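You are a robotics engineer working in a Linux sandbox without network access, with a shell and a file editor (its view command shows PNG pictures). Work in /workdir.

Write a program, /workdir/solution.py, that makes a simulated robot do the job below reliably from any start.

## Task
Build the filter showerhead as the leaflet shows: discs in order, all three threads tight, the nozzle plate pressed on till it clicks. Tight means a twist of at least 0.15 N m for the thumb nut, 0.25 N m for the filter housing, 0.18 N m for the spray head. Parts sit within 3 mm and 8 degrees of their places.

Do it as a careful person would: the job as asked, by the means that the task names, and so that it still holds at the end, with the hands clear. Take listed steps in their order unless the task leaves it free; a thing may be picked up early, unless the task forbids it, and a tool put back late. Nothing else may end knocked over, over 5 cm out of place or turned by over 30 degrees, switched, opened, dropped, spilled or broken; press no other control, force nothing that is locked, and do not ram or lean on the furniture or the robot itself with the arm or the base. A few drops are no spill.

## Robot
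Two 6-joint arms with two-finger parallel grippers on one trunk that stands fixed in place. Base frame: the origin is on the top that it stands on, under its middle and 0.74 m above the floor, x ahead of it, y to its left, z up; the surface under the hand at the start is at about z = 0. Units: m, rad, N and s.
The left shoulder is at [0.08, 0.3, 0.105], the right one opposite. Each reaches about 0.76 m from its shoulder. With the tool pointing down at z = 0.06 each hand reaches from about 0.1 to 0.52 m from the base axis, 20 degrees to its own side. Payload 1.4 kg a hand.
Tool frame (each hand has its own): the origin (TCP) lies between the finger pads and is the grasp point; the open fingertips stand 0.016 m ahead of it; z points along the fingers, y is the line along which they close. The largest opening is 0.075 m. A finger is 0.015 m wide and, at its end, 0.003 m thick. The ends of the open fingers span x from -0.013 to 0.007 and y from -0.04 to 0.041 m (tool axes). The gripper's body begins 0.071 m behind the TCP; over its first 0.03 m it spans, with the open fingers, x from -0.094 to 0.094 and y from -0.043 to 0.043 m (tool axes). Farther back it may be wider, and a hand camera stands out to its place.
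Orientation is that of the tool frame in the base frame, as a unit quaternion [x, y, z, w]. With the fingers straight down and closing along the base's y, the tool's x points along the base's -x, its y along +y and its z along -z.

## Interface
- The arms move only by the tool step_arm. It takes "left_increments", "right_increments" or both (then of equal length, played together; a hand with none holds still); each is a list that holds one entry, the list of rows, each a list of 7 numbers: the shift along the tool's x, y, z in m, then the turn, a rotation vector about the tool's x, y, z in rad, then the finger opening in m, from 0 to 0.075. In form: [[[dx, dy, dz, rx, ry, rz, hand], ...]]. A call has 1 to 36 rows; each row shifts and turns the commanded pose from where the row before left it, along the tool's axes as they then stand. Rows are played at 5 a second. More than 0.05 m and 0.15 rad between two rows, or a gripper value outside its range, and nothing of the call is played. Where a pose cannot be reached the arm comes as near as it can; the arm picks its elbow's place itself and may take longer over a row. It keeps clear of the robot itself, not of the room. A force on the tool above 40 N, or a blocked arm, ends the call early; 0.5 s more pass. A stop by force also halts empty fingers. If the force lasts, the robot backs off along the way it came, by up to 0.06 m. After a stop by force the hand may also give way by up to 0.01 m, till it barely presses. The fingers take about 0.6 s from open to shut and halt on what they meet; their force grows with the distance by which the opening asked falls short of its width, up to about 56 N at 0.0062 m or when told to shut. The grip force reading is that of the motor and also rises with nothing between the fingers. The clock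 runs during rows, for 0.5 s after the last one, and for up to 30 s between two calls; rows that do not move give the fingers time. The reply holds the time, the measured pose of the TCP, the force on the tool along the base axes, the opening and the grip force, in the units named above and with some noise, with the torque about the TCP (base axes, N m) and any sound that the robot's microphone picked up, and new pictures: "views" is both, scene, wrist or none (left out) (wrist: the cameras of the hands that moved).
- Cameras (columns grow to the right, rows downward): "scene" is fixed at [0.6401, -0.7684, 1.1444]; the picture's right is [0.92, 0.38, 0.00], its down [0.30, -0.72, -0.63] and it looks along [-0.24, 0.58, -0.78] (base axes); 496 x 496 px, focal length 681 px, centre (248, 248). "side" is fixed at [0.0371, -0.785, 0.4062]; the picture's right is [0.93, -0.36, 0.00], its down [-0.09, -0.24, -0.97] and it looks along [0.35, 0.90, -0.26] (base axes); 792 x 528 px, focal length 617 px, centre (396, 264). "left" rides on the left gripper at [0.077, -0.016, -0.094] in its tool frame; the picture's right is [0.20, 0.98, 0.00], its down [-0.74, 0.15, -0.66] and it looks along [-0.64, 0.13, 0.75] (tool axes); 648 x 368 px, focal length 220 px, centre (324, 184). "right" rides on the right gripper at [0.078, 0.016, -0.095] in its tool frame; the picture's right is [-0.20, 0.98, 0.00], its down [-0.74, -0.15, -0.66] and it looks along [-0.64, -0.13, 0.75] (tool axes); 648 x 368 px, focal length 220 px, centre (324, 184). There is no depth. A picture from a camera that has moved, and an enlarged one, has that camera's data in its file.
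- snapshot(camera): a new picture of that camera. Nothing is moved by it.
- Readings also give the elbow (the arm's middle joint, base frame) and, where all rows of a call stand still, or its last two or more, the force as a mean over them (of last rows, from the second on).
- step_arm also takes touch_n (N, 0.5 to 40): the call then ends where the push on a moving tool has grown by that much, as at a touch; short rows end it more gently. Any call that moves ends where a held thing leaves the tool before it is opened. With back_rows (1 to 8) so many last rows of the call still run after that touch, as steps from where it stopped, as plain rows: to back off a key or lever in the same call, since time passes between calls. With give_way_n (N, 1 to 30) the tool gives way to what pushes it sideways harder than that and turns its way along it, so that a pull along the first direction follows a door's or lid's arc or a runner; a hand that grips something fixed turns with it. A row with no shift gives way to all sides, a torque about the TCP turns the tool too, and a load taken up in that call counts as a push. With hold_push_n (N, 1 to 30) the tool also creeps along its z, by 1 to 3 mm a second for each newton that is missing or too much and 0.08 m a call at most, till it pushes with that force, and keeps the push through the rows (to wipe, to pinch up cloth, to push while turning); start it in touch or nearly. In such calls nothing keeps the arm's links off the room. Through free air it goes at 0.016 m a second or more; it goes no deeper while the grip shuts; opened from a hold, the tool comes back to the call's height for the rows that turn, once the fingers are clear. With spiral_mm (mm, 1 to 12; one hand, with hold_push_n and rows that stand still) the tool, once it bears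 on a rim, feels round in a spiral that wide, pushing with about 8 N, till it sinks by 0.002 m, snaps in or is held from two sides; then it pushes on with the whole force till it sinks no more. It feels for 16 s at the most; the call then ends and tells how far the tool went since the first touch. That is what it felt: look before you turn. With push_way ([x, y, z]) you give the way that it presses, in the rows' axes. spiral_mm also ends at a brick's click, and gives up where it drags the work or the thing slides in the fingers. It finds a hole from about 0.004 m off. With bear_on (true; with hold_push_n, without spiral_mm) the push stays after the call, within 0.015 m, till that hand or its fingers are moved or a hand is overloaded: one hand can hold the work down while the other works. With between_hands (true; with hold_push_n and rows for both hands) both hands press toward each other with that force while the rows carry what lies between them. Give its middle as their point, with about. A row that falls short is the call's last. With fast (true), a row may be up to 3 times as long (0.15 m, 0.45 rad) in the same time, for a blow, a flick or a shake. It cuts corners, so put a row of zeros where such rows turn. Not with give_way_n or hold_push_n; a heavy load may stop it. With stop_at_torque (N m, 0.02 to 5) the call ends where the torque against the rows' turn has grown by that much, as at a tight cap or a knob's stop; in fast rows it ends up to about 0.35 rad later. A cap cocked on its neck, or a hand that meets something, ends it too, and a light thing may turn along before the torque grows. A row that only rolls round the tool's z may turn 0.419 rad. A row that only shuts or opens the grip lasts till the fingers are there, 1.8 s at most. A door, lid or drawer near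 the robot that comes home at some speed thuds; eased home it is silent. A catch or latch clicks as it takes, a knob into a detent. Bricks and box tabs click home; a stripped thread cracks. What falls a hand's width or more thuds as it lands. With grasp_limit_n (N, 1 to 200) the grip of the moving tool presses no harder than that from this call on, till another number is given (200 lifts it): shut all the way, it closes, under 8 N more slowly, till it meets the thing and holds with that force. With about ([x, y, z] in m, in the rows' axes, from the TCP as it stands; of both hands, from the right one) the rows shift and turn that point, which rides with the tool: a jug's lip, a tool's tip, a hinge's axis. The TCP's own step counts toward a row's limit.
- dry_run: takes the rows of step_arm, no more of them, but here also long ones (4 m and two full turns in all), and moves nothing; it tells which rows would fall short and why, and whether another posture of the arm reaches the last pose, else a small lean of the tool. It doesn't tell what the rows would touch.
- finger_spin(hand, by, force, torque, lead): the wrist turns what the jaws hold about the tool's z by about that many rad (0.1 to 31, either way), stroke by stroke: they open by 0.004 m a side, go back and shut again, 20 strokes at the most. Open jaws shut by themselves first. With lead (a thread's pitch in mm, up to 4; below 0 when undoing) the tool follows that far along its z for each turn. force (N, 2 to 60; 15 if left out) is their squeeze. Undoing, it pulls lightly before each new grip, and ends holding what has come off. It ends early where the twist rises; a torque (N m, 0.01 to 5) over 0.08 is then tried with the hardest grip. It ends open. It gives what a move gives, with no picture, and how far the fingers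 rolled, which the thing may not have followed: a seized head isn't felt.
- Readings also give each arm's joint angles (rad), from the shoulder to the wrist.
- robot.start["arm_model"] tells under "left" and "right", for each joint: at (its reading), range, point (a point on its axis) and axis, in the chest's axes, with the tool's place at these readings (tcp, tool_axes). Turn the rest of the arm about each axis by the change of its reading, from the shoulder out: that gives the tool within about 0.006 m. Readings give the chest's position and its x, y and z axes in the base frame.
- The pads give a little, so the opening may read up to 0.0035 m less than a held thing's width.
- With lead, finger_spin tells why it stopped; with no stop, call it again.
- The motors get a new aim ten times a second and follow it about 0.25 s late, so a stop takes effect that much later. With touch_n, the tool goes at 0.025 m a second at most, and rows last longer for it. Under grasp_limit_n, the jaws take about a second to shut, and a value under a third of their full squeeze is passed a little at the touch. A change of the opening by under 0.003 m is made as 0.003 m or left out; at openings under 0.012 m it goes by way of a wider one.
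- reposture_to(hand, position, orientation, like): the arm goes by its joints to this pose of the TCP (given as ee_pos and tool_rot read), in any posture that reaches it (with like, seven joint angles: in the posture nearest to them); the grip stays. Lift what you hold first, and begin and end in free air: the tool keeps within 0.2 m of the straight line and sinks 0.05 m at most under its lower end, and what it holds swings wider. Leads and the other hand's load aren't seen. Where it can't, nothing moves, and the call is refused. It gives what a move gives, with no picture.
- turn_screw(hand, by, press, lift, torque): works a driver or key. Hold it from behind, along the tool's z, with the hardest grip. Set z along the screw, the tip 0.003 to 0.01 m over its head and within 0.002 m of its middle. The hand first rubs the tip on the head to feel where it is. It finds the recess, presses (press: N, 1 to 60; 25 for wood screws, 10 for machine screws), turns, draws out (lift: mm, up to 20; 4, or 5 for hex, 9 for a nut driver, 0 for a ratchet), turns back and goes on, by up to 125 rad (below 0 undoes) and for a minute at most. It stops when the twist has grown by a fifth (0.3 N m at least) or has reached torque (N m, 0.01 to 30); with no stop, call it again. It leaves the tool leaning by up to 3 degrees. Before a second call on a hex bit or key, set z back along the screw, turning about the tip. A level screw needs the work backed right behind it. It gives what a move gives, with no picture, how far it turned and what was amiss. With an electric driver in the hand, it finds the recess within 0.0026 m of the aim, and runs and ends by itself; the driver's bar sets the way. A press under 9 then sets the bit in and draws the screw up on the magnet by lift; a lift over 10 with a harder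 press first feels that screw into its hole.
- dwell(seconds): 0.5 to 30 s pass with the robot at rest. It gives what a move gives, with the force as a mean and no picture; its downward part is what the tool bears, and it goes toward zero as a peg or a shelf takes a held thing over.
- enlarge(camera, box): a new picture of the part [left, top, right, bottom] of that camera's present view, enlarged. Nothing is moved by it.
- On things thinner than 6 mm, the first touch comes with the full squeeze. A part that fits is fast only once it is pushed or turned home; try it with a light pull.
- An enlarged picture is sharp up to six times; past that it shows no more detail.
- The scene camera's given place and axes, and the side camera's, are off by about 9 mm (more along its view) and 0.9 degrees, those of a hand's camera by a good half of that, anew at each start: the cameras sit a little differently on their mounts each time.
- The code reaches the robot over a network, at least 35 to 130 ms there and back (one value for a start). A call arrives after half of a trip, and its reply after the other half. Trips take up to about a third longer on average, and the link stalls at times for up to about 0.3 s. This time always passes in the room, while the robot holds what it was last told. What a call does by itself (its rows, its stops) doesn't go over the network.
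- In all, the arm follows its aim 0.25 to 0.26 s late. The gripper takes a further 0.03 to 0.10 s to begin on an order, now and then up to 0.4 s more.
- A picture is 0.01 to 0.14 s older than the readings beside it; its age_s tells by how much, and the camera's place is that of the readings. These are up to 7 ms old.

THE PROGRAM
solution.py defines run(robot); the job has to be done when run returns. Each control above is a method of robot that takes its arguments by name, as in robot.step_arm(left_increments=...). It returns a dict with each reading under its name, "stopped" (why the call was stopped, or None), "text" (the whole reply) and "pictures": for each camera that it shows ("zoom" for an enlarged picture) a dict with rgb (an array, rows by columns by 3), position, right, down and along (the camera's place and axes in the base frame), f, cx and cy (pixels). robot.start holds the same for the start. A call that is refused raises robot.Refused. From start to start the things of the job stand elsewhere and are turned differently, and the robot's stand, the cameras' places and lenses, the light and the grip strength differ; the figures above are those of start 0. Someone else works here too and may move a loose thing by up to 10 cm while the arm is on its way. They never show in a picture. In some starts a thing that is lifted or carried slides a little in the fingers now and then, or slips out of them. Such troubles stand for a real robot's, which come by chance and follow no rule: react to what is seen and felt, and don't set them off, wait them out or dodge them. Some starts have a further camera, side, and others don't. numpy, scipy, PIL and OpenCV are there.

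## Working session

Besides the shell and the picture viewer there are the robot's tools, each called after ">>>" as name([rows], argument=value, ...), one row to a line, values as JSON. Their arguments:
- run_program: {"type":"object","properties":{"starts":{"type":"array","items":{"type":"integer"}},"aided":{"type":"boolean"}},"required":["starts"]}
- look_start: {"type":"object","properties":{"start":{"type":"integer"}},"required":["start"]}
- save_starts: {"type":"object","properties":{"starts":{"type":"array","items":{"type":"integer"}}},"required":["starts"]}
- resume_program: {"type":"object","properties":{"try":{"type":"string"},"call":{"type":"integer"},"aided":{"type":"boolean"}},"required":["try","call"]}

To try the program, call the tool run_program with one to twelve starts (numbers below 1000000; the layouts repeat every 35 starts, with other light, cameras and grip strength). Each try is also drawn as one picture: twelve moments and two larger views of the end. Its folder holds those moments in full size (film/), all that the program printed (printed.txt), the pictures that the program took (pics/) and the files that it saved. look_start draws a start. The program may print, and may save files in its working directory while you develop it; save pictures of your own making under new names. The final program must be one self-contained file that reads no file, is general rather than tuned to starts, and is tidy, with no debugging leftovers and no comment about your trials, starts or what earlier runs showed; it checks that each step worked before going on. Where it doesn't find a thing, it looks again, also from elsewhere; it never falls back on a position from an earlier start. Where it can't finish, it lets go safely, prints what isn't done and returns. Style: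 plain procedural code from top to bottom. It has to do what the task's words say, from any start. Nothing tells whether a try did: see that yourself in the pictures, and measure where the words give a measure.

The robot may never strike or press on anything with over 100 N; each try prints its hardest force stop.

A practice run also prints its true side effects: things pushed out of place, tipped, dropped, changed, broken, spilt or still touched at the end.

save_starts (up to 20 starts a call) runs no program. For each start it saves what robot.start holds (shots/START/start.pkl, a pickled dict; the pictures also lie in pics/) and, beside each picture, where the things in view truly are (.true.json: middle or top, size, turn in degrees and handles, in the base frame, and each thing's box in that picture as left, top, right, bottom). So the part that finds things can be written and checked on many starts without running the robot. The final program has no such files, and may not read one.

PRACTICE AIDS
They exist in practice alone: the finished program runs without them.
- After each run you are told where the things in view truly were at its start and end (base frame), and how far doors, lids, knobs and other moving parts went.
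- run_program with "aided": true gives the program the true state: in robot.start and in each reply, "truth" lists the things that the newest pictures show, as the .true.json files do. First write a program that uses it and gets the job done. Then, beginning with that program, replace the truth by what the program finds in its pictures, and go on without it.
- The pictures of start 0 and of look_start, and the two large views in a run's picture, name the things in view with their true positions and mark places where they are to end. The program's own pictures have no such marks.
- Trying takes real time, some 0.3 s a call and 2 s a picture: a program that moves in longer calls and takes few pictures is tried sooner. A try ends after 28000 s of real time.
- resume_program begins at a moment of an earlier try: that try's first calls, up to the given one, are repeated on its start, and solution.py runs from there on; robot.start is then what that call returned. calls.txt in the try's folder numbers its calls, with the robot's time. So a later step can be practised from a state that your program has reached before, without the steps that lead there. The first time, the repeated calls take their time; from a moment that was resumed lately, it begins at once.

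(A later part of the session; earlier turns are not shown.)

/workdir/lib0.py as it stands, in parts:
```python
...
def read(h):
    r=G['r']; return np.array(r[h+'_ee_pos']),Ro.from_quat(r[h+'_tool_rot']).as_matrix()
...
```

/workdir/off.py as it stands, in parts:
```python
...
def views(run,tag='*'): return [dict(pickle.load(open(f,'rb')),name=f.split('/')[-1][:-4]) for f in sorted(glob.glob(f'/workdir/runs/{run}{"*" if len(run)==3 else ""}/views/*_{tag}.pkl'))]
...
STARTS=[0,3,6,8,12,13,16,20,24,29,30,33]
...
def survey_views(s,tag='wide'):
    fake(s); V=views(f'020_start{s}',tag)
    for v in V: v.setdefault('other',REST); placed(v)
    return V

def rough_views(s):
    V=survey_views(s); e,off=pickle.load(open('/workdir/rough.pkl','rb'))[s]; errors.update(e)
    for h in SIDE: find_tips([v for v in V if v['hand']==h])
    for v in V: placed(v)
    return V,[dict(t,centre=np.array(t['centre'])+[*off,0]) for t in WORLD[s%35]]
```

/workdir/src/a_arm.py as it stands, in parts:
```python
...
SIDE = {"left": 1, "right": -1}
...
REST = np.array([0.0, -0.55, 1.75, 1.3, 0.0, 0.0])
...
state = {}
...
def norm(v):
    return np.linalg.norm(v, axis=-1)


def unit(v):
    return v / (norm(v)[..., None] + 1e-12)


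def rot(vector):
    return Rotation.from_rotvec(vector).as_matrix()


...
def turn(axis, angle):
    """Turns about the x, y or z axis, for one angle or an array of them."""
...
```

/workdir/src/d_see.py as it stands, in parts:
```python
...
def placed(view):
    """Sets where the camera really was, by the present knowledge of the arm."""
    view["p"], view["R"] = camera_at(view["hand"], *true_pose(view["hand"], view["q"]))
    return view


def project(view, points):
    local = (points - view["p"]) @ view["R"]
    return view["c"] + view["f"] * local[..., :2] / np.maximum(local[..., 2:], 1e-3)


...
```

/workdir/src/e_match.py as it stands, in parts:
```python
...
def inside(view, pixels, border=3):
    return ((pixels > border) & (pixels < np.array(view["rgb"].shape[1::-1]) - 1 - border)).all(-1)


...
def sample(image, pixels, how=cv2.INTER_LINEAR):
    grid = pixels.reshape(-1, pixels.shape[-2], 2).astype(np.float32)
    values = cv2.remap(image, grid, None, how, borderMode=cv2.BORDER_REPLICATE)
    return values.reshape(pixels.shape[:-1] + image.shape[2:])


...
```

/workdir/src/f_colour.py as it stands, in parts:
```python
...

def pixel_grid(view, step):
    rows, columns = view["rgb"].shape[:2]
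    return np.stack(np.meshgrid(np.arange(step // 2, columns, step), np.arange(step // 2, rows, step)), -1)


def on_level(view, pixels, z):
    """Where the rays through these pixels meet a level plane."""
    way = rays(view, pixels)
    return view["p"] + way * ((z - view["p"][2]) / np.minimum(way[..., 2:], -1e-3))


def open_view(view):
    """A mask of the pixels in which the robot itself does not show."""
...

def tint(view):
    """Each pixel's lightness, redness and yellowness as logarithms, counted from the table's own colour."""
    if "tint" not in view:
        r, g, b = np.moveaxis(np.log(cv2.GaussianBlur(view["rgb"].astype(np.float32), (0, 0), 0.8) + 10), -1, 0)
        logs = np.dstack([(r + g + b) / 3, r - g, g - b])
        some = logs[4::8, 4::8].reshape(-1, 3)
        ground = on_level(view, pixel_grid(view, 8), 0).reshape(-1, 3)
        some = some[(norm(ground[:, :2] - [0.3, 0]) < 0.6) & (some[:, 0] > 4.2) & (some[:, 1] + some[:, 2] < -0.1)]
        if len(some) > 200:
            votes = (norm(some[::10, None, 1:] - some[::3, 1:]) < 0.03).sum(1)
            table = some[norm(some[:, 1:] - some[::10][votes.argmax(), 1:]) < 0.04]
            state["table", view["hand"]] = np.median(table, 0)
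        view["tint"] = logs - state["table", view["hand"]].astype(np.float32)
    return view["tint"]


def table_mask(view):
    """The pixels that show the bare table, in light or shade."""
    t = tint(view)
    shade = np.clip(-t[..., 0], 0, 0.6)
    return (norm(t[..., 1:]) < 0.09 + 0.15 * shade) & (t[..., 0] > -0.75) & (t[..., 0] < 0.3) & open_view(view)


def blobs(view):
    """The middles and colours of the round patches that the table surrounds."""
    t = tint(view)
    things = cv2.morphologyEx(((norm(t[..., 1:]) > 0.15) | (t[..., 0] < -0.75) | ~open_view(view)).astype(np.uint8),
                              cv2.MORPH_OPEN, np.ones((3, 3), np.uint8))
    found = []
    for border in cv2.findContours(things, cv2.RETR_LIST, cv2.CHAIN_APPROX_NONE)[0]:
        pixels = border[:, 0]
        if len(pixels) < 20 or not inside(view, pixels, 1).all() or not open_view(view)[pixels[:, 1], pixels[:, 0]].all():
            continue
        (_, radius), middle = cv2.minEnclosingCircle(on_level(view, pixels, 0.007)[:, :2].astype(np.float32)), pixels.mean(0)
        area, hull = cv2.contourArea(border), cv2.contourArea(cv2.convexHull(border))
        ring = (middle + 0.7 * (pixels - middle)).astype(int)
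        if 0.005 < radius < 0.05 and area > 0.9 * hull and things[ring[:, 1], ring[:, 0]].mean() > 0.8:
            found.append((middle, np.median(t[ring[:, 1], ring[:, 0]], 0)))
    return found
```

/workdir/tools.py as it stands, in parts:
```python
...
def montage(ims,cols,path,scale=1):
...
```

View /workdir/m.png

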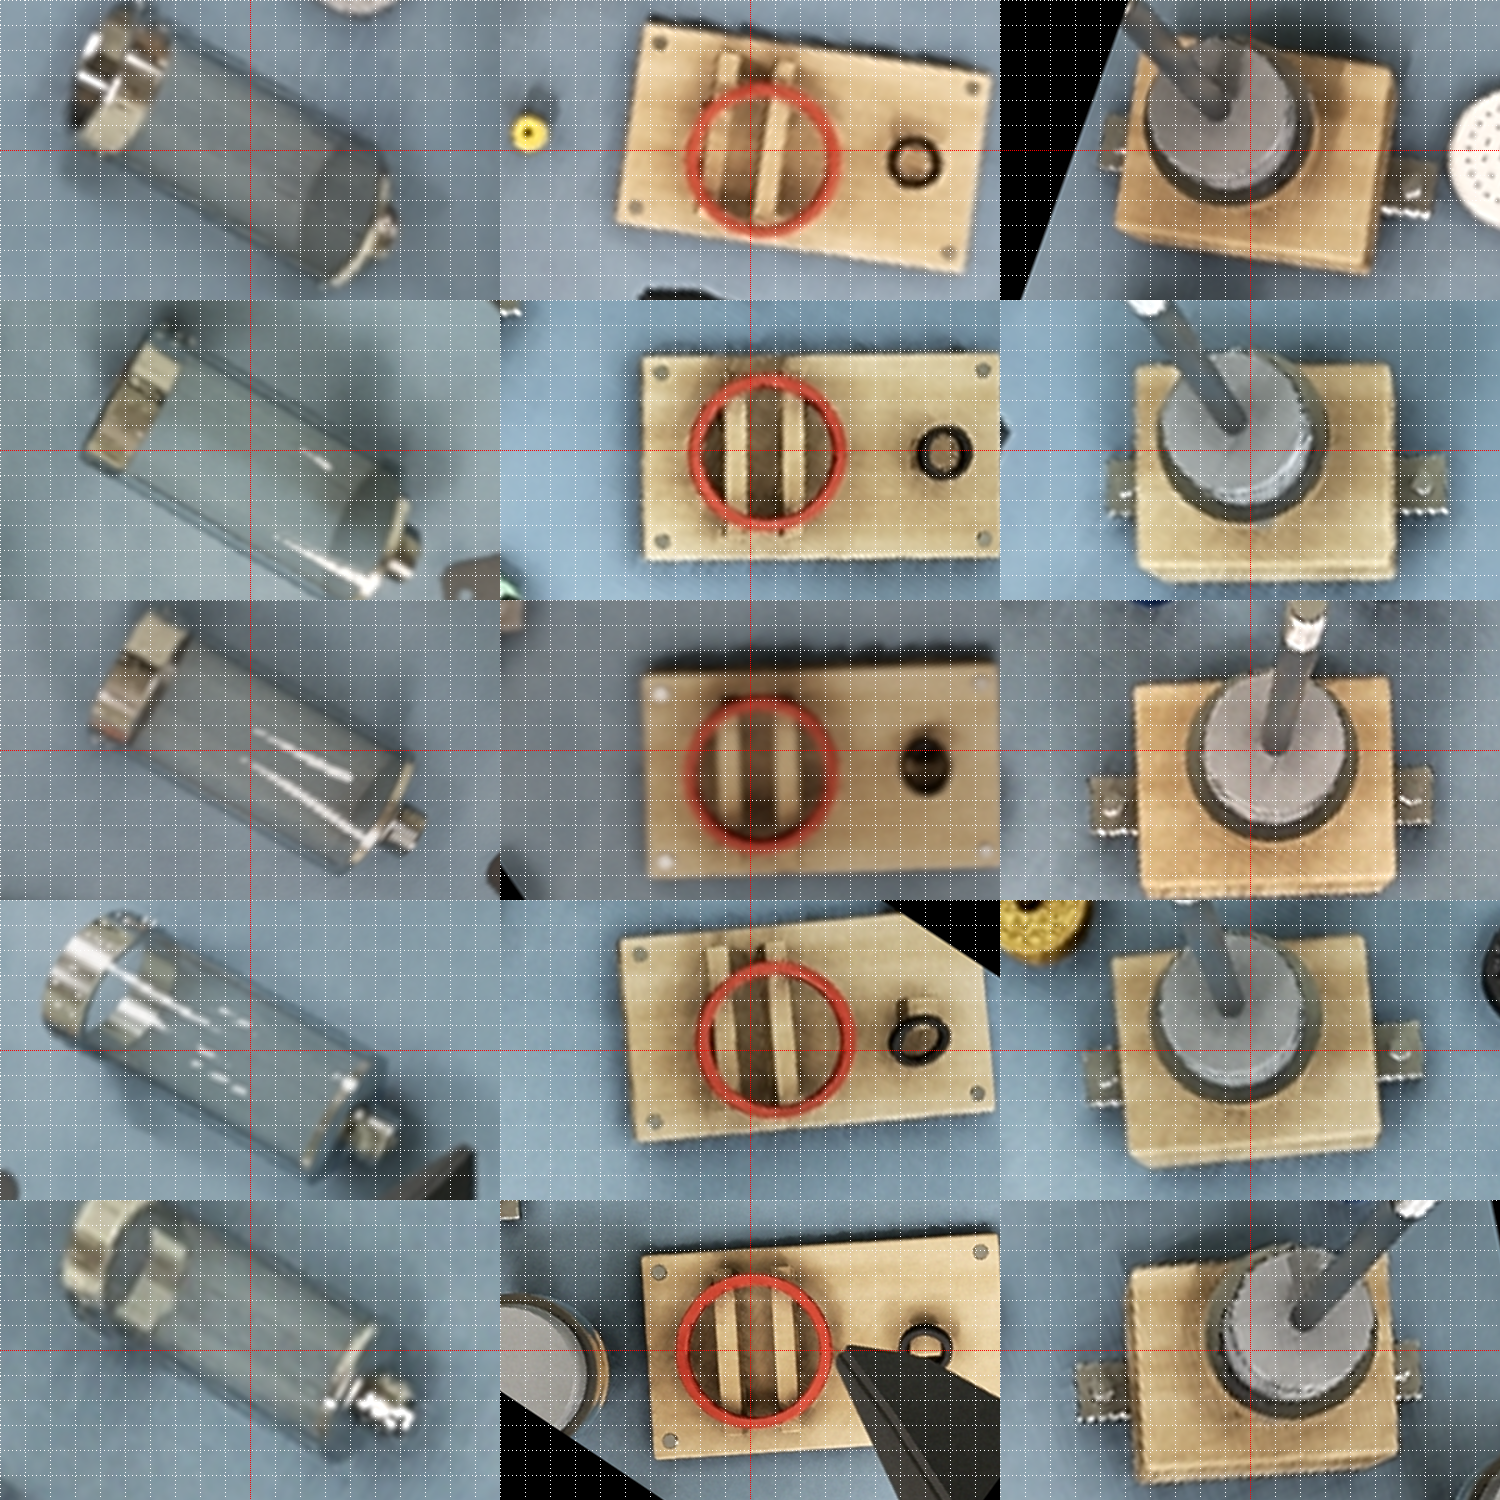

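```bash
cd /workdir && python3 - <<'E'
s=open('src/f_colour.py').read()
a=s.index('def table_mask'); b=s.index('def blobs')
s=s[:a]+'''def painted(view, colour):
    """For each pixel, how much it is of a colour and whether it can be seen at all."""
    if colour not in view:
        if colour == "edge":
            slope = np.sqrt(sum(cv2.Sobel(tint(view)[..., 0], -1, k, 1 - k) ** 2 for k in (0, 1)))
            like = cv2.GaussianBlur(np.clip(slope / 0.3 - 0.15, 0, 1), (0, 0), 1)
        else:
            like = np.exp(-0.5 * norm((tint(view) - COLOURS[colour][0]) / COLOURS[colour][1]) ** 2)
        view[colour] = np.pad(np.dstack([like * open_view(view), open_view(view)])[1:-1, 1:-1], [(1, 1), (1, 1), (0, 0)]).astype(np.float32)
    return view[colour]


'''+s[b:]
s=s.replace('''def pixel_grid''','''# Lightness, redness and yellowness (see tint), and how much each may differ.
COLOURS = {"table": ((-0.1, 0, 0), (0.4, 0.07, 0.07)), "pale": ((0.3, 0.15, 0.1), (0.3, 0.07, 0.07)),
           "grey": ((0.05, 0.15, 0.1), (0.3, 0.07, 0.07)), "black": ((-1.3, 0.2, 0.15), (0.45, 0.2, 0.25)),
           "red": ((-0.5, 0.85, 0.39), (0.4, 0.3, 0.14)), "orange": ((-0.15, 0.58, 0.55), (0.35, 0.15, 0.13)),
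           "yellow": ((-0.05, 0.27, 0.8), (0.4, 0.11, 0.25)), "green": ((0.05, -0.02, 0.26), (0.4, 0.07, 0.1)),
           "blue": ((-0.35, -0.33, -0.42), (0.4, 0.14, 0.14)), "wood": ((0.05, 0.28, 0.33), (0.4, 0.09, 0.1))}


def pixel_grid''')
open('src/f_colour.py','w').write(s)
s=open('src/e_match.py').read()
s=s.replace('''    grid = pixels.reshape(-1, pixels.shape[-2], 2).astype(np.float32)''','''    grid = np.clip(pixels, -9, 9999).reshape(-1, pixels.shape[-2], 2).astype(np.float32)''')
open('src/e_match.py','w').write(s)
E
cat > src/h_find.py <<'E'


# ---------------------------------------------------------------- finding things by their colours

def hoop(radius, z, count=12):
    angle = np.linspace(0, 2 * np.pi, count, endpoint=False) + 100 * radius
    return np.c_[radius * np.cos(angle), radius * np.sin(angle), np.full(count, z)] / 1000


def dots(xs, ys, z):
    return np.array([(x, y, z) for x in xs for y in ys]) / 1000


def fringe(x, y, z):
    return np.vstack([dots((-x, x), (-0.7 * y, 0, 0.7 * y), z), dots((-0.8 * x, -0.3 * x, 0.3 * x, 0.8 * x), (-y, y), z)])


def patch(colour, radius, z):
    """The marks of a round patch: its colour inside the rim, and not outside."""
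    return [(np.vstack([hoop(0.6 * radius, z, 6), hoop(0.85 * radius, z)]), colour, 1), (hoop(1.2 * radius + 2, z), colour, -1)]


# What each kind of thing shows as it lies about: points (mm), their colour and their weight.
MARKS = {
    "pale": patch("pale", 23, 10), "copper": patch("yellow", 23, 13), "carbon": patch("black", 23, 13),
    "clay": patch("orange", 23, 13), "zeolite": patch("green", 23, 13), "nut": patch("blue", 14, 11),
    "plate": patch("pale", 29, 13), "head": patch("grey", 25, 62),
    "limiter": [(hoop(3, 14, 6), "yellow", 1.3), (hoop(13, 12, 6), "yellow", -1), (hoop(13, 12, 6), "wood", -1)],
    "seal": [(hoop(27.5, 20, 24), "red", 1.3), (hoop(20, 20), "red", -1)],
    "washer": [(hoop(8.7, 20), "black", 1.3), (hoop(14, 20), "black", -1)],
    "board": [(np.vstack([fringe(66, 36, 8), dots((20,), (-20, 20), 8)]), "wood", 1), (fringe(75, 45, 8), "wood", -1),
              (hoop(27.5, 20) - [0.024, 0, 0], "red", 0.5)],
    "block": [(fringe(45, 35, 30), "wood", 0.7), (fringe(58, 48, 30), "wood", -0.5), (hoop(17, 74), "grey", 0.6)],
    "housing": [(np.vstack([dots((-60, -52), (-24, -8, 8, 24), 45), dots((50,), (-20, -7, 7, 20), 45), dots((56, 62), (-6, 0, 6), 32)]), "edge", 1),
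                (dots((-35, -15, 5, 25, 40), (-29, 29), 29), "edge", 1),
                (np.vstack([dots((-55, -25, 5, 35, 65), (-43, 43), 29), dots((-15, 0, 15), (-10, 10), 29)]), "edge", -1),
                (dots((-55, -25, 0, 25, 50), (-15, 15), 29), "wood", -1)],
    "leaflet": [(np.vstack([dots(range(-195, 200, 39), (-85 + z / 2,), z) for z in (15, 100, 200)]), "pale", 1),
                (np.vstack([dots(range(-195, 200, 39), (-110,), 0), dots((-225, 225), (-80, -60, -40), 0)]), "table", 1)],
}


def tipped(poses):
    """The axes of poses given as x, y, z, a tilt about x and y, and a turn about z."""
    return rot(poses[..., 3:] * [1, 1, 0]) @ turn(2, poses[..., 5])


def likeness(kind, views, poses):
    """How well a kind of thing at each of these poses explains the views; about 1 at best."""
    if len(poses) > 5000:
        return np.concatenate([likeness(kind, views, some) for some in np.array_split(poses, len(poses) // 5000 + 1)])
    score, axes = 0, np.swapaxes(tipped(poses), 1, 2)
    for points, colour, weight in MARKS[kind]:
        places = poses[:, None, :3] + points @ axes
        total = sum(sample(painted(view, colour), project(view, places)) for view in views)
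        score = score + weight * (total[..., 0] / (total[..., 1] + 0.1)).mean(-1)
    return score


def improve(kind, views, start, spread, count=150):
    """The best pose near this one and its likeness, by ever closer trials."""
    dice, best = np.random.RandomState(0), start[None]
    for shrink in 0.7 ** np.arange(7):
        poses = np.vstack([best, best[dice.randint(len(best), size=count)] + shrink * dice.randn(count, 6) * spread])
        scores = likeness(kind, views, poses)
        best = poses[np.argsort(-scores)[:count // 20]]
    return best[0], scores.max()


def candidates(kind, views, middle, reach, taken=(), count=3):
    """The likeliest places for a kind of thing within reach of a point, away from those that are taken."""
    size = norm(MARKS[kind][0][0][:, :2]).max()
    step, turns = np.clip(size / 4, 0.003, 0.04), 24 if size > 0.04 else 1
    places = np.stack(np.meshgrid(*[np.arange(-reach, reach, step)] * 2), -1).reshape(-1, 2)
    places = places[norm(places) < reach] + middle[:2]
    for other in taken:
        places = places[norm(places - other[:2]) > 0.025]
    poses = np.vstack([np.c_[places, np.zeros((len(places), 3)), np.full(len(places), yaw)] for yaw in np.arange(turns) * 2 * np.pi / turns])
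    scores, found = likeness(kind, views, poses), []
    for _ in range(count):
        best = poses[scores.argmax()]
        scores[(norm(poses[:, :2] - best[:2]) < 0.03) & (np.cos(poses[:, 5] - best[5]) > 0)] = -9
        found.append(improve(kind, views, best, np.array([step / 2, step / 2, 0, 0, 0, 0.15 * (turns > 1)])))
    return sorted(found, key=lambda item: -item[1])
E
cat > t.py <<'E'
from off import *
import time
N={'pale':('mesh screen','calcium filter disc'),'copper':'copper','carbon':'carbon','clay':'clay','zeolite':'zeolite','nut':'thumb','plate':'nozzle','head':'spray','limiter':'flow','seal':'housing seal','housing':'filter housing','leaflet':'leaflet','board':'x','block':'x','washer':'rubber'}
for s in map(int,sys.argv[1:]):
    V,T=rough_views(s); line=f'{s}'; t00=time.time()
    for k,n in N.items():
        t0=time.time(); C=candidates(k,V,*((np.array([0.35,0.05]),0.62) if k not in('board','washer') else (seal,0.1)),count=4 if k=='pale' else 3)
        if k=='seal': seal=C[0][0]
        P=[t['centre'][:2] for t in T if t['name'].startswith(n)]
        line+=f' |{k} '+' '.join(f"{sc:.2f}"+(f"({min(norm(p[:2]-x) for x in P)*1000:.0f})" if P else f"({np.degrees(p[5]):.0f})") for p,sc in C[:4 if k=='pale' else 2])
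        if s==0: line+=f' {time.time()-t0:.1f}s'
    print(line,round(time.time()-t00),flush=True)
E
python3 t.py 0 16
```

```text
0 |pale 0.86(3) 0.71(5) 0.71(2) 0.45(143) 1.4s |copper 0.81(0) 0.11(340) 1.0s |carbon 0.74(2) 0.43(884) 1.0s |clay 0.72(2) 0.12(31) 1.0s |zeolite 0.75(3) 0.12(25) 1.0s |nut 0.69(1) 0.03(643) 2.2s |plate 0.73(7) 0.51(391) 0.6s |head 0.73(3) 0.37(307) 0.9s |limiter 0.73(5) 0.72(238) 1.6s |seal 0.85(3) 0.17(53) 0.7s |housing 1.13(605) 1.04(2) 3.8s |leaflet 1.63(20) 1.62(20) 0.9s |board 0.83(270) 0.66(91) 0.1s |block 0.76(93) 0.76(273) 4.3s |washer 0.22(3) 0.06(85) 0.1s 20
16 |pale 0.47(1) 0.40(473) 0.37(418) 0.30(404) |copper 0.55(1) 0.09(332) |carbon 0.65(2) 0.52(463) |clay 0.55(2) 0.12(331) |zeolite 0.48(4) 0.10(28) |nut 0.61(3) 0.18(960) |plate 0.44(621) 0.41(1) |head 0.51(5) 0.29(401) |limiter 0.60(1) 0.42(308) |seal 0.48(2) 0.13(49) |housing 1.06(4) 0.99(9) |leaflet 1.19(510) 1.19(509) |board 0.67(227) 0.45(43) |block 0.55(41) 0.55(221) |washer 0.28(4) 0.16(72) 21
```

```bash
cd /workdir && cat > t.py <<'E'
from off import *
im=np.full((4*260,6*260,3),255,np.uint8)
a=np.linspace(0,2*np.pi,24,endpoint=False); C=np.c_[np.cos(a),np.sin(a),0*a]
for k,s in enumerate(STARTS):
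    V,T=rough_views(s)
    for v in V:
        o=np.array([(k%3*2+(v['hand']=='right'))*260,k//3*260]); cv2.putText(im,f'{s}',tuple(o+[5,15]),0,0.5,(0,0,0)); cv2.rectangle(im,tuple(o),tuple(o+259),(0,0,0))
        tint(v); ref=state['table',v['hand']]
        for t in T:
            if not any(n in t['name'] for n in('disc','mesh','plate','nut')): continue
            for r,z,col in ((0.045,0,(0,0,255)),(0.015,0.01,{'mesh':(120,120,120),'calc':(255,0,0),'nozz':(255,150,0)}.get(t['name'][:4]))):
                u=project(v,t['centre']*[1,1,0]+[0,0,z]+r*C[::3])
                if col is None or not inside(v,u).all() or not sample(open_view(v).astype(np.uint8),u,0).all(): continue
                for l,rr,y in sample(tint(v),u)+ref:
                    x,yy=int((l-4.2)*170),int(100-(rr+y)*300)
                    if 0<x<260 and 0<yy<260: im[o[1]+yy,o[0]+x]=col; im[o[1]+yy,o[0]+x-1]=col
cv2.imwrite('m.png',im[...,::-1])
E
python3 t.py
```

```text
(no output)
```

View /workdir/m.png

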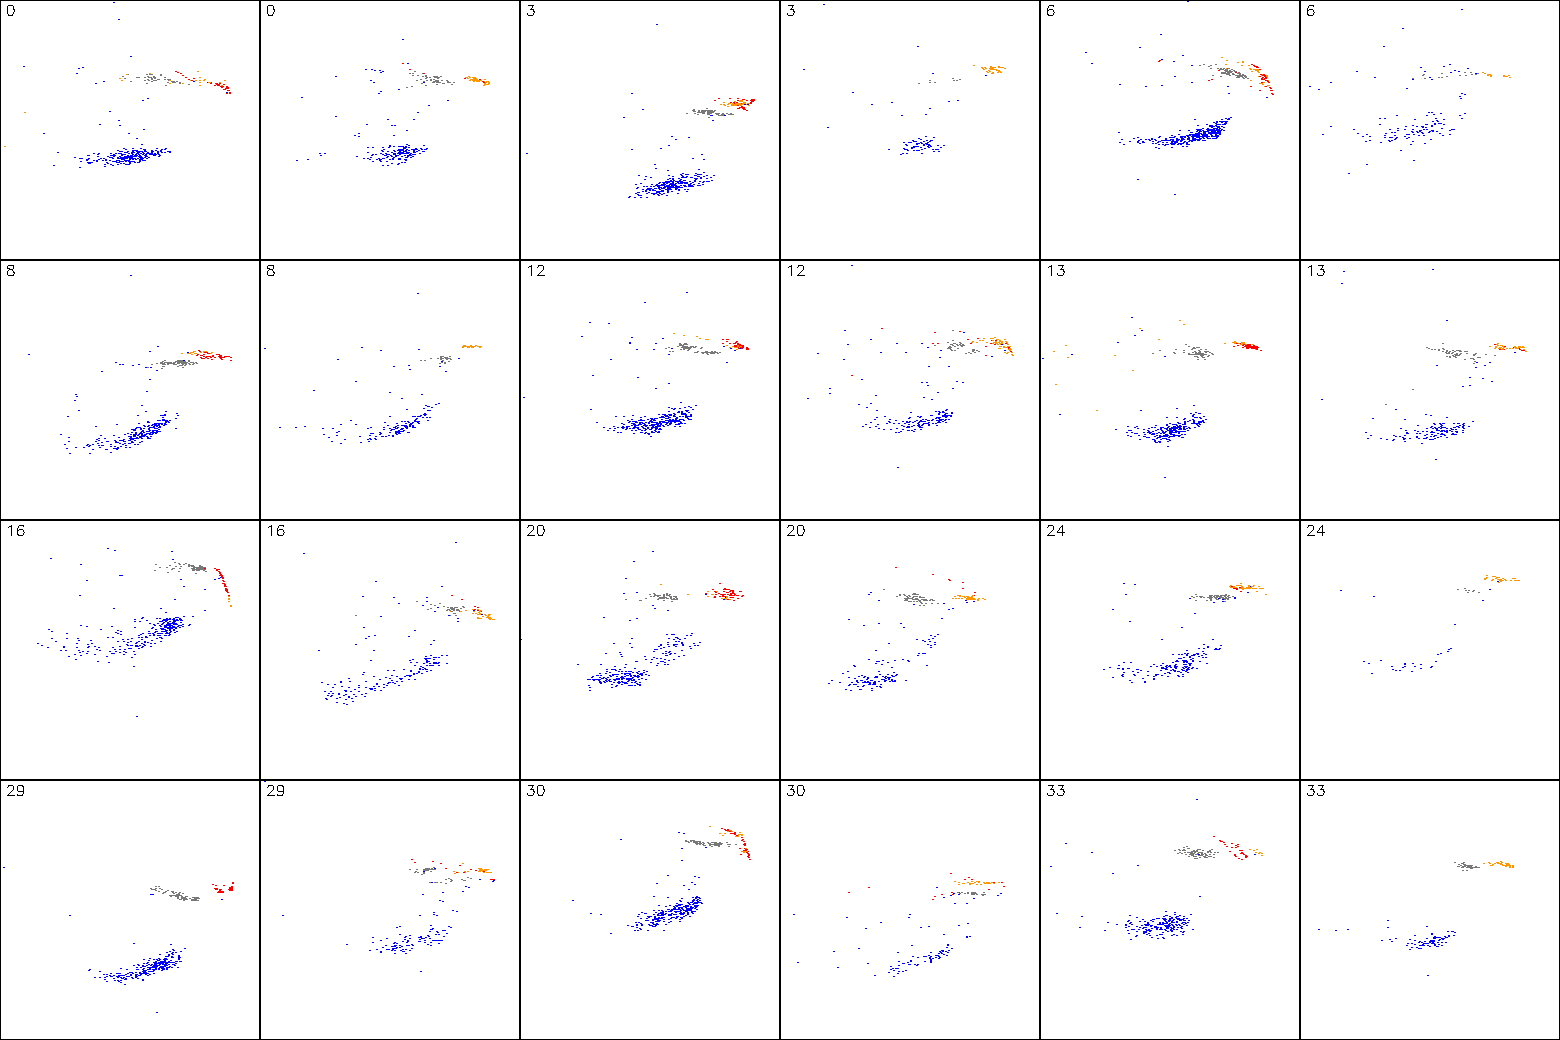

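```bash
cd /workdir && python3 - <<'E'
s=open('src/f_colour.py').read()
a=s.index('def tint'); b=s.index('def painted')
s=s[:a]+'''def logs(view):
    r, g, b = np.moveaxis(np.log(cv2.GaussianBlur(view["rgb"].astype(np.float32), (0, 0), 0.7) + 10), -1, 0)
    return np.dstack([(r + g + b) / 3, r - g, g - b])


def find_cast(views):
    """A camera's colour cast, from the bluest part of the table."""
    some = np.vstack([logs(view)[4::8, 4::8][norm(on_level(view, pixel_grid(view, 8), 0)[..., :2] - [0.3, 0]) < 0.5] for view in views])
    some = some[some[:, 0] > 4.5]
    low, high = np.percentile(some[:, 1] + some[:, 2], [3, 25])
    state["cast", views[0]["hand"]] = np.median(some[abs(some[:, 1] + some[:, 2] - (low + high) / 2) < (high - low) / 2], 0) * [0, 1, 1]


def tint(view):
    """Each pixel's lightness, redness and yellowness as logarithms, the last two counted from the table's."""
    if "tint" not in view:
        view["tint"] = (logs(view) - state["cast", view["hand"]]).astype(np.float32)
    return view["tint"]


'''+s[b:]
s=s.replace("(norm(t[..., 1:]) > 0.15) | (t[..., 0] < -0.75)","(norm(t[..., 1:]) > 0.16) | (t[..., 0] < 4.2)")
open('src/f_colour.py','w').write(s)
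s=open('off.py').read()
s=s.replace("    for v in V: v.setdefault('other',REST); placed(v)\n","    for v in V: v.setdefault('other',REST); placed(v)\n    if tag=='wide':\n        for h in SIDE: find_cast([v for v in V if v['hand']==h])\n")
open('off.py','w').write(s)
E
cat > t.py <<'E'
from off import *
FACE={'housing seal':(0.0275,0.002),'mesh screen':(0.015,0.004),'flow limiter':(0.0035,0.006),'rubber washer':(0.0085,0.002),'thumb nut':(0.01,0.0065),'spray head':(0.012,0.031),'nozzle plate':(0.024,0.0065)}
D={}
a=np.linspace(0,2*np.pi,12,endpoint=False); C=np.c_[np.cos(a),np.sin(a),0*a]
for s in STARTS:
    V,T=rough_views(s)
    for t in T:
        n=t['name']
        if n in('leaflet','filter housing') or 'tape' in n: continue
        r,z=FACE.get(n,(0.015,0.0065))
        for v in V:
          for nn,P in [(n,t['centre']+[0,0,z]+r*C),('wood' if 'washer' in n else 'table',t['centre']*[1,1,0]+[0,0,0.008*('washer' in n)]+(t['size'][0]/2+0.014)*C)]:
            u=project(v,P)
            if (nn=='table' and ('seal' in n or 'spray' in n)) or not inside(v,u).all() or not sample(open_view(v).astype(np.uint8),u,0).all() or unit(v['p']-t['centre'])[2]<0.5: continue
            c=sample(tint(v),u)
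            if nn=='table': 
                for x in c: D.setdefault('table%d'%(x[0]>4.75)+str(int(x[0]>5.1)),[]).append(x)
            else: D.setdefault(nn,[]).append(np.median(c,0))
for n,d in D.items():
    d=np.array(d,float); print(f'{n:22s}',len(d),np.percentile(d,[5,50,95],axis=0).T.round(2).tolist())
E
python3 t.py
```

```text
housing seal           62 [[4.33, 4.61, 4.81], [0.41, 0.66, 0.94], [0.34, 0.4, 0.44]]
mesh screen            166 [[5.03, 5.23, 5.37], [0.14, 0.16, 0.17], [0.08, 0.1, 0.11]]
table10                5434 [[4.78, 4.95, 5.08], [-0.02, 0.01, 0.15], [-0.02, 0.0, 0.14]]
table00                1230 [[4.17, 4.65, 4.74], [-0.03, 0.01, 0.17], [-0.02, 0.01, 0.14]]
table11                1856 [[5.11, 5.17, 5.38], [0.01, 0.03, 0.18], [-0.01, 0.02, 0.23]]
copper filter disc     73 [[4.9, 5.05, 5.21], [0.27, 0.31, 0.34], [0.57, 0.73, 0.81]]
calcium filter disc    72 [[5.36, 5.49, 5.56], [0.11, 0.16, 0.18], [0.09, 0.1, 0.13]]
carbon filter disc     87 [[3.75, 3.99, 4.37], [0.17, 0.19, 0.23], [0.09, 0.11, 0.14]]
clay filter disc       68 [[4.73, 4.91, 5.11], [0.45, 0.57, 0.67], [0.42, 0.54, 0.61]]
zeolite filter disc    73 [[4.94, 5.16, 5.29], [-0.05, -0.01, 0.04], [0.21, 0.26, 0.33]]
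flow limiter           91 [[4.32, 4.89, 5.12], [0.17, 0.26, 0.32], [0.26, 0.77, 1.06]]
rubber washer          61 [[4.11, 4.62, 5.06], [0.3, 0.34, 0.36], [0.35, 0.38, 0.42]]
wood                   56 [[4.98, 5.14, 5.32], [0.25, 0.29, 0.32], [0.31, 0.34, 0.41]]
thumb nut              83 [[4.5, 4.7, 4.85], [-0.35, -0.29, -0.07], [-0.44, -0.4, -0.3]]
spray head             90 [[4.91, 5.13, 5.33], [0.14, 0.16, 0.18], [0.08, 0.1, 0.13]]
nozzle plate           76 [[5.31, 5.44, 5.53], [0.13, 0.17, 0.19], [0.09, 0.1, 0.12]]
```

```bash
cd /workdir && python3 - <<'E'
s=open('src/f_colour.py').read()
a=s.index('COLOURS = '); b=s.index('def pixel_grid')
s=s[:a]+'''COLOURS = {"table": ((4.9, 0.015, 0.01), (0.45, 0.055, 0.05)), "pale": ((5.25, 0.16, 0.1), (0.35, 0.05, 0.045)),
           "black": ((3.7, 0.2, 0.15), (0.45, 0.2, 0.25)), "red": ((4.55, 0.9, 0.4), (0.45, 0.32, 0.15)),
           "orange": ((4.85, 0.58, 0.58), (0.35, 0.13, 0.13)), "yellow": ((4.9, 0.29, 0.85), (0.45, 0.1, 0.27)),
           "green": ((5.05, -0.01, 0.27), (0.45, 0.06, 0.09)), "blue": ((4.6, -0.33, -0.42), (0.5, 0.14, 0.14)),
           "wood": ((5.05, 0.29, 0.34), (0.4, 0.07, 0.09))}


'''+s[b:]
s=s.replace('''            like = np.exp(-0.5 * norm((tint(view) - COLOURS[colour][0]) / COLOURS[colour][1]) ** 2)
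''','''            if "odds" not in view:
                odds = {name: np.exp(-0.5 * norm((tint(view) - mean) / spread) ** 2) for name, (mean, spread) in COLOURS.items()}
                view["odds"] = {name: (odd / (0.1 + sum(odds.values()))).astype(np.float16) for name, odd in odds.items()}
            like = 1.1 * view["odds"][colour]
''')
open('src/f_colour.py','w').write(s)
s=open('src/h_find.py').read()
s=s.replace('''    return [(np.vstack([hoop(0.6 * radius, z, 6), hoop(0.85 * radius, z)]), colour, 1), (hoop(1.2 * radius + 2, z), colour, -1)]''','''    return [(np.vstack([hoop(0.6 * radius, z, 6), hoop(0.85 * radius, z)]), colour, 0.8), (hoop(1.2 * radius + 2, z), colour, -0.8),
            (hoop(1.2 * radius + 12, 0, 8), "table", 0.2)]''').replace('"grey"','"pale"')
s=s.replace('''(dots((-55, -25, 0, 25, 50), (-15, 15), 29), "wood", -1)]''','''(dots((-55, -25, 0, 25, 50), (-15, 15), 29), "wood", -1), (fringe(80, 45, 20), "table", 0.7)]''')
s=s.replace('''(hoop(13, 12, 6), "wood", -1)]''','''(hoop(16, 5, 6), "table", 0.3)]''').replace('"yellow", 1.3)','"yellow", 1)')
open('src/h_find.py','w').write(s)
E
cat > t.py <<'E'
from off import *
import time
N={'pale':('mesh screen','calcium filter disc'),'copper':'copper','carbon':'carbon','clay':'clay','zeolite':'zeolite','nut':'thumb','plate':'nozzle','head':'spray','limiter':'flow','seal':'housing seal','housing':'filter housing','leaflet':'leaflet','board':'x','block':'x','washer':'rubber'}
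for s in map(int,sys.argv[1:]):
    V,T=rough_views(s); line=f'{s}'; t00=time.time()
    for k,n in N.items():
        t0=time.time(); C=candidates(k,V,*((np.array([0.35,0.05]),0.62) if k not in('board','washer') else (seal,0.1)),count=4 if k=='pale' else 3)
        if k=='seal': seal=C[0][0]
        P=[t['centre'][:2] for t in T if t['name'].startswith(n)]
        if k not in('pale','board'): C=[C[0]]+[c for c in C if norm(c[0][:2]-C[0][0][:2])>0.03 or (k=='housing' and np.cos(c[0][5]-C[0][0][5])<0)]
        line+=f'|{k[:4]} '+' '.join(f"{sc*100:.0f}"+((f"({min(norm(p[:2]-x) for x in P)*1000:.0f})" if P else f"({np.degrees(p[5]):.0f})") if i==0 or k=='pale' else '') for i,(p,sc) in enumerate(C[:4 if k=='pale' else 2]))
    print(line,round(time.time()-t00),flush=True)
E
export OMP_NUM_THREADS=1; (python3 t.py 0 3 6 8 12 13 >a.txt & python3 t.py 16 20 24 29 30 33 >b.txt; wait); cat a.txt b.txt
```

```text
0|pale 94(3) 90(5) 87(2) 49(143)|copp 85(0) 28|carb 80(1) 43|clay 64(2) 21|zeol 86(2)|nut 79(0) 19|plat 81(6) 71|head 76(3) 47|limi 104(5) 56|seal 92(3) 18|hous 163(2) 162|leaf 170(21)|boar 96(270) 67|bloc 71(157) 67|wash 46(3) 8 26
3|pale 91(2) 85(3) 75(5) 51(397)|copp 70(1) 32|carb 79(2) 51|clay 62(1) 21|zeol 85(3)|nut 68(6) 39|plat 88(5) 67|head 87(1) 56|limi 102(5) 46|seal 80(4) 20|hous 192(9) 182|leaf 164(228) 160|boar 114(224) 60|bloc 89(44)|wash 57(5) 12 26
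6|pale 93(3) 89(2) 79(5) 55(219)|copp 80(1) 27|carb 79(1) 51|clay 55(3) 20|zeol 81(1)|nut 64(2) 35|plat 89(2) 64|head 80(1) 62|limi 91(6) 53|seal 83(5) 18|hous 184(8) 170|leaf 168(14)|boar 104(225) 66|bloc 86(45) 69|wash 55(5) 19 27
8|pale 91(2) 90(3) 90(4) 48(278)|copp 77(1) 32|carb 78(5) 46|clay 58(2) 22|zeol 78(3)|nut 64(5) 38|plat 83(1) 67|head 86(5) 54|limi 106(5) 53|seal 63(3) 18|hous 179(9) 173|leaf 170(19) 163|boar 92(225) 74|bloc 86(48)|wash 56(5) 45 26
12|pale 95(1) 92(3) 74(1) 49(385)|copp 78(5) 32|carb 87(4) 52|clay 71(4) 24|zeol 91(2)|nut 63(5) 19|plat 86(9) 73|head 83(3) 43|limi 105(7) 58|seal 74(4) 17|hous 168(11) 166|leaf 171(20)|boar 99(270) 66|bloc 85(93) 73|wash 40(6) 28 26
13|pale 92(4) 91(2) 82(3) 46(207)|copp 79(2) 33|carb 84(2) 49|clay 64(3) 21|zeol 88(1)|nut 72(5) 19|plat 76(281) 75|head 64(2) 41|limi 99(5) 53|seal 47(4) 16|hous 182(16) 171|leaf 164(20) 155|boar 78(269) 66|bloc 77(91) 69|wash 35(6) 14 26
16|pale 81(1) 63(1) 54(3) 48(360)|copp 67(1) 28|carb 82(2) 51|clay 59(2) 19|zeol 73(4) 19|nut 66(3) 38|plat 76(621) 75|head 80(3) 50|limi 95(1) 41|seal 62(3) 17|hous 148(5) 137|leaf 151(13) 142|boar 95(225) 61|bloc 86(230)|wash 30(3) 24 26
20|pale 88(4) 85(2) 77(2) 52(134)|copp 81(1) 28|carb 73(4) 49|clay 57(4) 21|zeol 75(4)|nut 84(1) 19|plat 73(544) 73|head 83(6) 34|limi 99(5) 53|seal 69(4) 17|hous 160(27) 160|leaf 170(19) 160|boar 107(270) 69|bloc 69(290) 68|wash 37(4) 14 27
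24|pale 93(5) 92(3) 80(5) 47(338)|copp 84(1) 26|carb 53(100) 53|clay 64(4) 25|zeol 83(4)|nut 88(1) 35|plat 81(5) 70|head 84(5) 49|limi 89(6) 61|seal 83(8) 20|hous 182(16) 175|leaf 166(19) 161|boar 110(271) 59|bloc 93(84) 74|wash 54(6) 18 27
29|pale 94(3) 91(3) 77(1) 51(526)|copp 80(3) 29|carb 72(5) 48|clay 58(5) 23|zeol 94(5)|nut 70(3) 36|plat 88(11) 81|head 86(6) 58|limi 102(8) 56|seal 96(8) 21|hous 155(7) 152|leaf 171(16) 165|boar 109(226) 76|bloc 88(225)|wash 47(8) 43 26
30|pale 91(3) 88(4) 75(3) 54(301)|copp 75(1) 23|carb 71(1) 49|clay 65(3) 22|zeol 73(8)|nut 83(5) 39|plat 91(4) 67|head 81(3) 45|limi 98(10) 60|seal 89(7) 20|hous 196(13) 188|leaf 169(20) 162|boar 114(224) 76|bloc 91(225)|wash 50(8) 37 26
33|pale 95(2) 94(4) 91(3) 53(287)|copp 82(6) 31|carb 82(3) 54|clay 67(8) 22|zeol 84(9)|nut 80(2) 39|plat 92(6) 72|head 82(4) 50|limi 103(3) 60|seal 67(2) 18|hous 168(4) 166|leaf 165(19) 160|boar 102(271) 71|bloc 90(95) 67|wash 49(0) 14 27
```

```bash
cd /workdir
cp t.py tf.py; cat > t.py <<'E'
from off import *
def ortho(V,z,col=None,s=0.002):
    x,y=np.meshgrid(np.arange(0.9,-0.1,-s),np.arange(0.7,-0.6,-s),indexing='ij'); P=np.stack([x,y,0*x+z],-1); A=[]
    if col: t=sum(sample(painted(v,col),project(v,P)) for v in V); return (np.clip(t[...,0]/(t[...,1]+0.1),0,1)*255).astype(np.uint8)
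    for v in V:
        u=project(v,P); im=sample(v['rgb'],u).astype(np.float32); im[sample(painted(v,'table'),u)[...,1]<0.9]=np.nan; A.append(im)
    return np.nan_to_num(np.nanmedian(A,0)).astype(np.uint8)
import warnings; warnings.simplefilter('ignore')
ims=[]
for s in (3,24):
    V,T=rough_views(s); im=ortho(V,0.012)
    for t in T:
        if t['name'][:4] in('leaf','carb'): cv2.circle(im,(int((0.7-t['centre'][1])/0.002),int((0.9-t['centre'][0])/0.002)),14,(255,0,255),1)
    ims+=[im,ortho(V,0.029,'edge')]
montage(ims,2,'m.png')
E
python3 t.py
```

```text
(no output)
```

View /workdir/m.png

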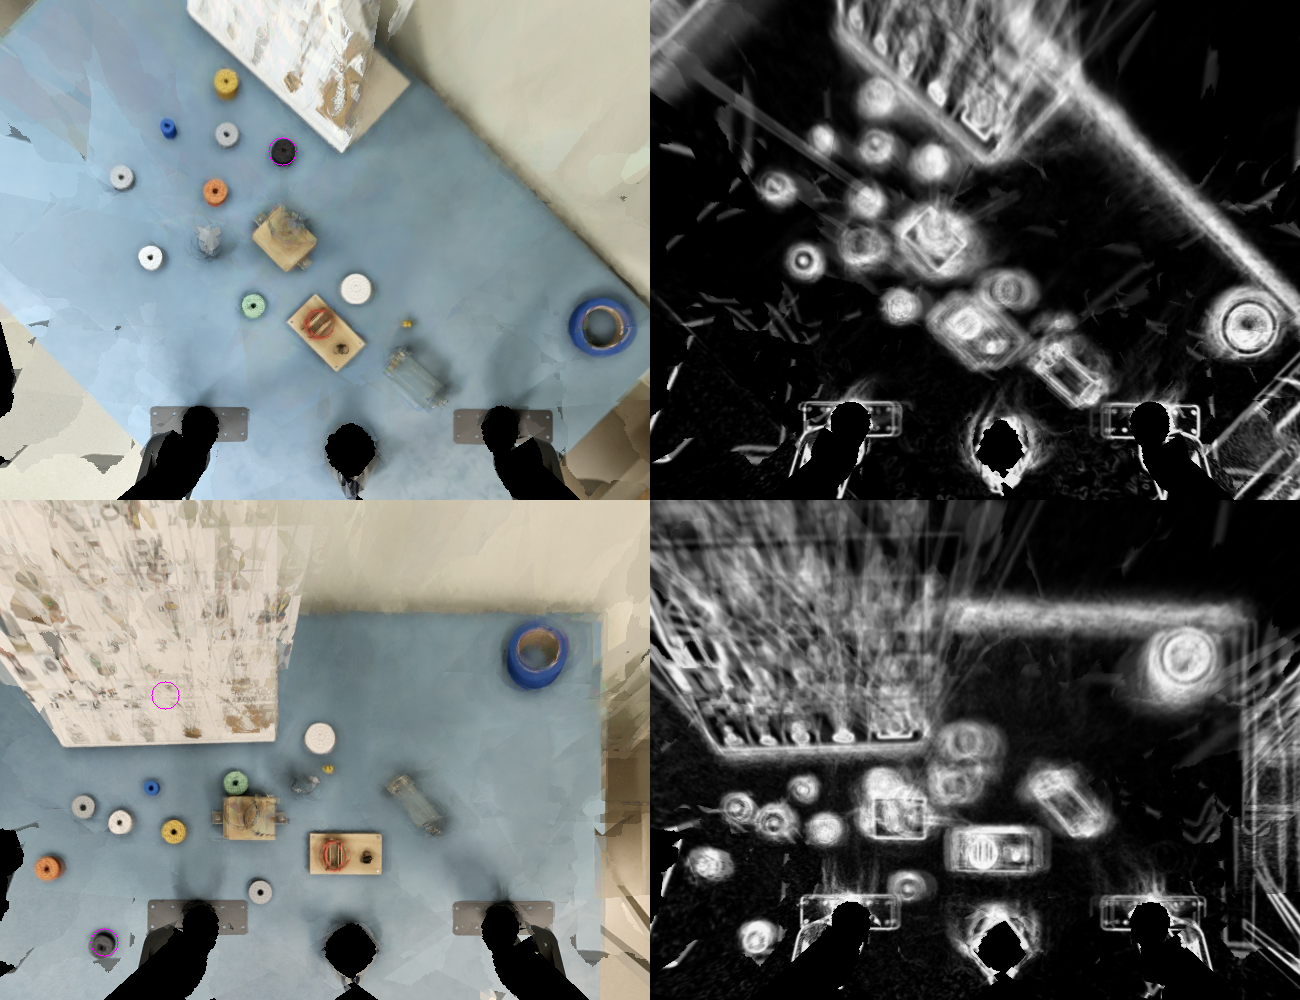

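```bash
cd /workdir && python3 - <<'E'
s=open('src/h_find.py').read()
a=s.index('def patch'); b=s.index('def tipped')
s=s[:a]+'''def patch(colour, radius, z, hole=True):
    """The marks of a round patch: its colour inside the rim, not outside or in its hole, and table around it."""
    return [(np.vstack([hoop(0.6 * radius, z, 6), hoop(0.85 * radius, z)]), colour, 0.8 if hole else 0.5),
            (hoop(1.2 * radius + 2, z), colour, -0.8), (hoop(2, z - 2, 3), colour, -0.3 if hole else 0.3),
            (hoop(1.2 * radius + 12, 0, 8), "table", 0.2)]


# What each kind of thing shows as it lies about: points (mm), their colour and their weight.
MARKS = {
    "pale": patch("pale", 23, 10), "copper": patch("yellow", 23, 13), "carbon": patch("black", 23, 13),
    "clay": patch("orange", 23, 13), "zeolite": patch("green", 23, 13), "nut": patch("blue", 14, 11),
    "plate": patch("pale", 29, 13, False), "head": patch("pale", 25, 62, False),
    "limiter": [(hoop(3, 14, 6), "yellow", 0.8), (hoop(13, 12, 6), "yellow", -1), (hoop(16, 5, 6), "table", 0.2)],
    "seal": [(hoop(27.5, 20, 24), "red", 1.3), (hoop(20, 20), "red", -1)],
    "washer": [(hoop(8.7, 20), "black", 1.5), (hoop(15, 20), "black", -1), (hoop(22, 8), "wood", 0.3)],
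    "board": [(np.vstack([fringe(66, 36, 8), dots((20,), (-20, 20), 8)]), "wood", 0.7), (fringe(75, 45, 8), "wood", -0.7),
              (hoop(27.5, 20) - [0.024, 0, 0], "red", 0.4)],
    "block": [(fringe(46, 36, 28), "wood", 0.9), (fringe(60, 50, 15), "table", 0.3), (hoop(17, 74), "pale", 0.3)],
    "housing": [(dots((-35, -15, 5, 25, 40), (-29, 29), 29), "edge", 0.7),
                (np.vstack([dots((-55, -25, 5, 35), (-43, 43), 29), dots((-15, 0, 15), (-10, 10), 29)]), "edge", -0.7),
                (np.vstack([dots((-61, -53), (-14, 0, 14), 55), dots((55, 61), (0,), 36)]), "table", -0.5),
                (np.vstack([dots((63,), (-22, 22), 29), dots((-38, -25), (-10, 10), 55), dots((-78, 78), (-10, 10), 29)]), "table", 0.6),
                (fringe(80, 45, 20), "table", 0.3)],
    "leaflet": [(np.vstack([dots(range(-195, 200, 39), (-85 + z / 2,), z) for z in (15, 100, 200)]), "pale", 0.5),
                (dots(range(-195, 200, 39), (-110,), 0), "table", 0.3), (dots((-225, 225), (-80, -60, -40), 0), "table", 0.3)],
}


'''+s[b:]
open('src/h_find.py','w').write(s)
s=open('src/f_colour.py').read()
s=s.replace('(3.7, 0.2, 0.15), (0.45, 0.2, 0.25)','(3.75, 0.2, 0.15), (0.5, 0.15, 0.2)')
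open('src/f_colour.py','w').write(s)
s=open('tf.py').read()
s=s.replace("np.array([0.35,0.05]),0.62)","np.array([0.35,0.05]),0.62+0.25*(k=='leaflet'))").replace("count=4","taken=[np.array([0.06,y]) for y in np.r_[0.22:0.39:0.02,-0.38:-0.21:0.02]],count=4")
s=s.replace("        if k=='seal'","        if k=='housing': line+='|dyaw %d'%((np.degrees(C[0][0][5])-[t['yaw'] for t in T if t['name']==n][0]+27+180)%360-180)\n        if k=='seal'")
s=s.replace("N={","N={k:v for k,v in {").replace("'washer':'rubber'}","'washer':'rubber'}.items() if k not in('copper','clay','zeolite','nut')}")
open('tf.py','w').write(s)
E
export OMP_NUM_THREADS=1; (python3 tf.py 0 3 6 8 12 13 >a.txt & python3 tf.py 16 20 24 29 30 33 >b.txt; wait); cat a.txt b.txt
```

```text
0|pale 93(3) 83(5) 74(1) 29(302)|carb 57(3) 32|plat 82(6) 72|head 73(3) 54|limi 79(5) 35|seal 91(3) 18|dyaw -151|hous 80(713) 72|leaf 92(22) 85|boar 70(270) 51|bloc 69(269)|wash 54(3) 22 23
3|pale 78(3) 72(5) 66(5) 29(560)|carb 55(1) 29|plat 88(5) 73|head 87(1) 56|limi 76(4) 26|seal 79(4) 20|dyaw -8|hous 101(8) 86|leaf 87(232) 86|boar 84(225) 47|bloc 96(45)|wash 68(5) 22 23
6|pale 91(3) 74(3) 71(5) 32(449)|carb 54(2) 35|plat 89(2) 71|head 78(1) 62|limi 69(6) 33|seal 82(5) 18|dyaw -1|hous 99(6) 83|leaf 89(14) 86|boar 76(224) 46|bloc 89(44)|wash 71(5) 28 23
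8|pale 83(4) 82(3) 77(3) 32(468)|carb 60(5) 27|plat 83(1) 72|head 86(6) 51|limi 81(7) 34|seal 63(4) 18|dyaw -6|hous 79(8) 73|leaf 91(19) 85|boar 67(225) 53|bloc 91(45)|wash 75(5) 64 22
12|pale 91(2) 83(5) 55(1) 31(448)|carb 68(4) 33|plat 86(9) 74|head 82(3) 47|limi 79(6) 39|seal 73(4) 17|dyaw -1|hous 79(8) 75|leaf 91(19) 91|boar 73(270) 49|bloc 88(92) 66|wash 61(6) 39 23
13|pale 84(4) 83(3) 66(4) 33(383)|carb 63(1) 30|plat 75(281) 72|head 64(2) 44|limi 72(5) 33|seal 47(4) 16|dyaw -5|hous 88(13) 75|leaf 86(110) 86|boar 56(269) 47|bloc 82(98) 69|wash 58(7) 30 22
16|pale 70(2) 44(2) 30(6) 23(354)|carb 55(2) 33|plat 75(2) 74|head 79(3) 55|limi 72(1) 23|seal 61(3) 17|dyaw -87|hous 70(766) 66|leaf 81(28) 79|boar 70(225) 46|bloc 87(47) 65|wash 52(4) 37 22
20|pale 82(5) 78(2) 66(2) 27(536)|carb 56(5) 34|plat 73(5) 71|head 82(6) 42|limi 74(5) 33|seal 67(4) 17|dyaw -73|hous 73(891) 65|leaf 91(18) 88|boar 79(270) 52|bloc 72(101) 61|wash 53(4) 26 22
24|pale 90(6) 86(4) 71(6) 37(256)|carb 42(2) 33|plat 81(5) 76|head 83(5) 52|limi 67(6) 42|seal 82(7) 20|dyaw -3|hous 87(8) 77|leaf 89(234) 88|boar 81(270) 45|bloc 95(92) 80|wash 79(9) 33 23
29|pale 85(3) 80(3) 57(2) 26(548)|carb 52(5) 32|plat 88(11) 78|head 86(6) 63|limi 77(8) 36|seal 94(8) 21|dyaw -65|hous 70(698) 66|leaf 91(22) 89|boar 81(225) 58|bloc 91(228)|wash 69(8) 62 22
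30|pale 82(4) 80(3) 63(3) 26(301)|carb 54(1) 32|plat 91(3) 72|head 81(3) 52|limi 74(10) 40|seal 87(7) 21|dyaw -5|hous 95(7) 84|leaf 90(25) 87|boar 84(224) 58|bloc 94(47)|wash 73(9) 52 23
33|pale 90(5) 88(2) 86(4) 28(283)|carb 69(4) 34|plat 90(6) 76|head 80(4) 54|limi 77(3) 39|seal 66(2) 18|dyaw 10|hous 76(742) 70|leaf 88(77) 88|boar 75(271) 51|bloc 96(95) 74|wash 57(0) 25 23
```

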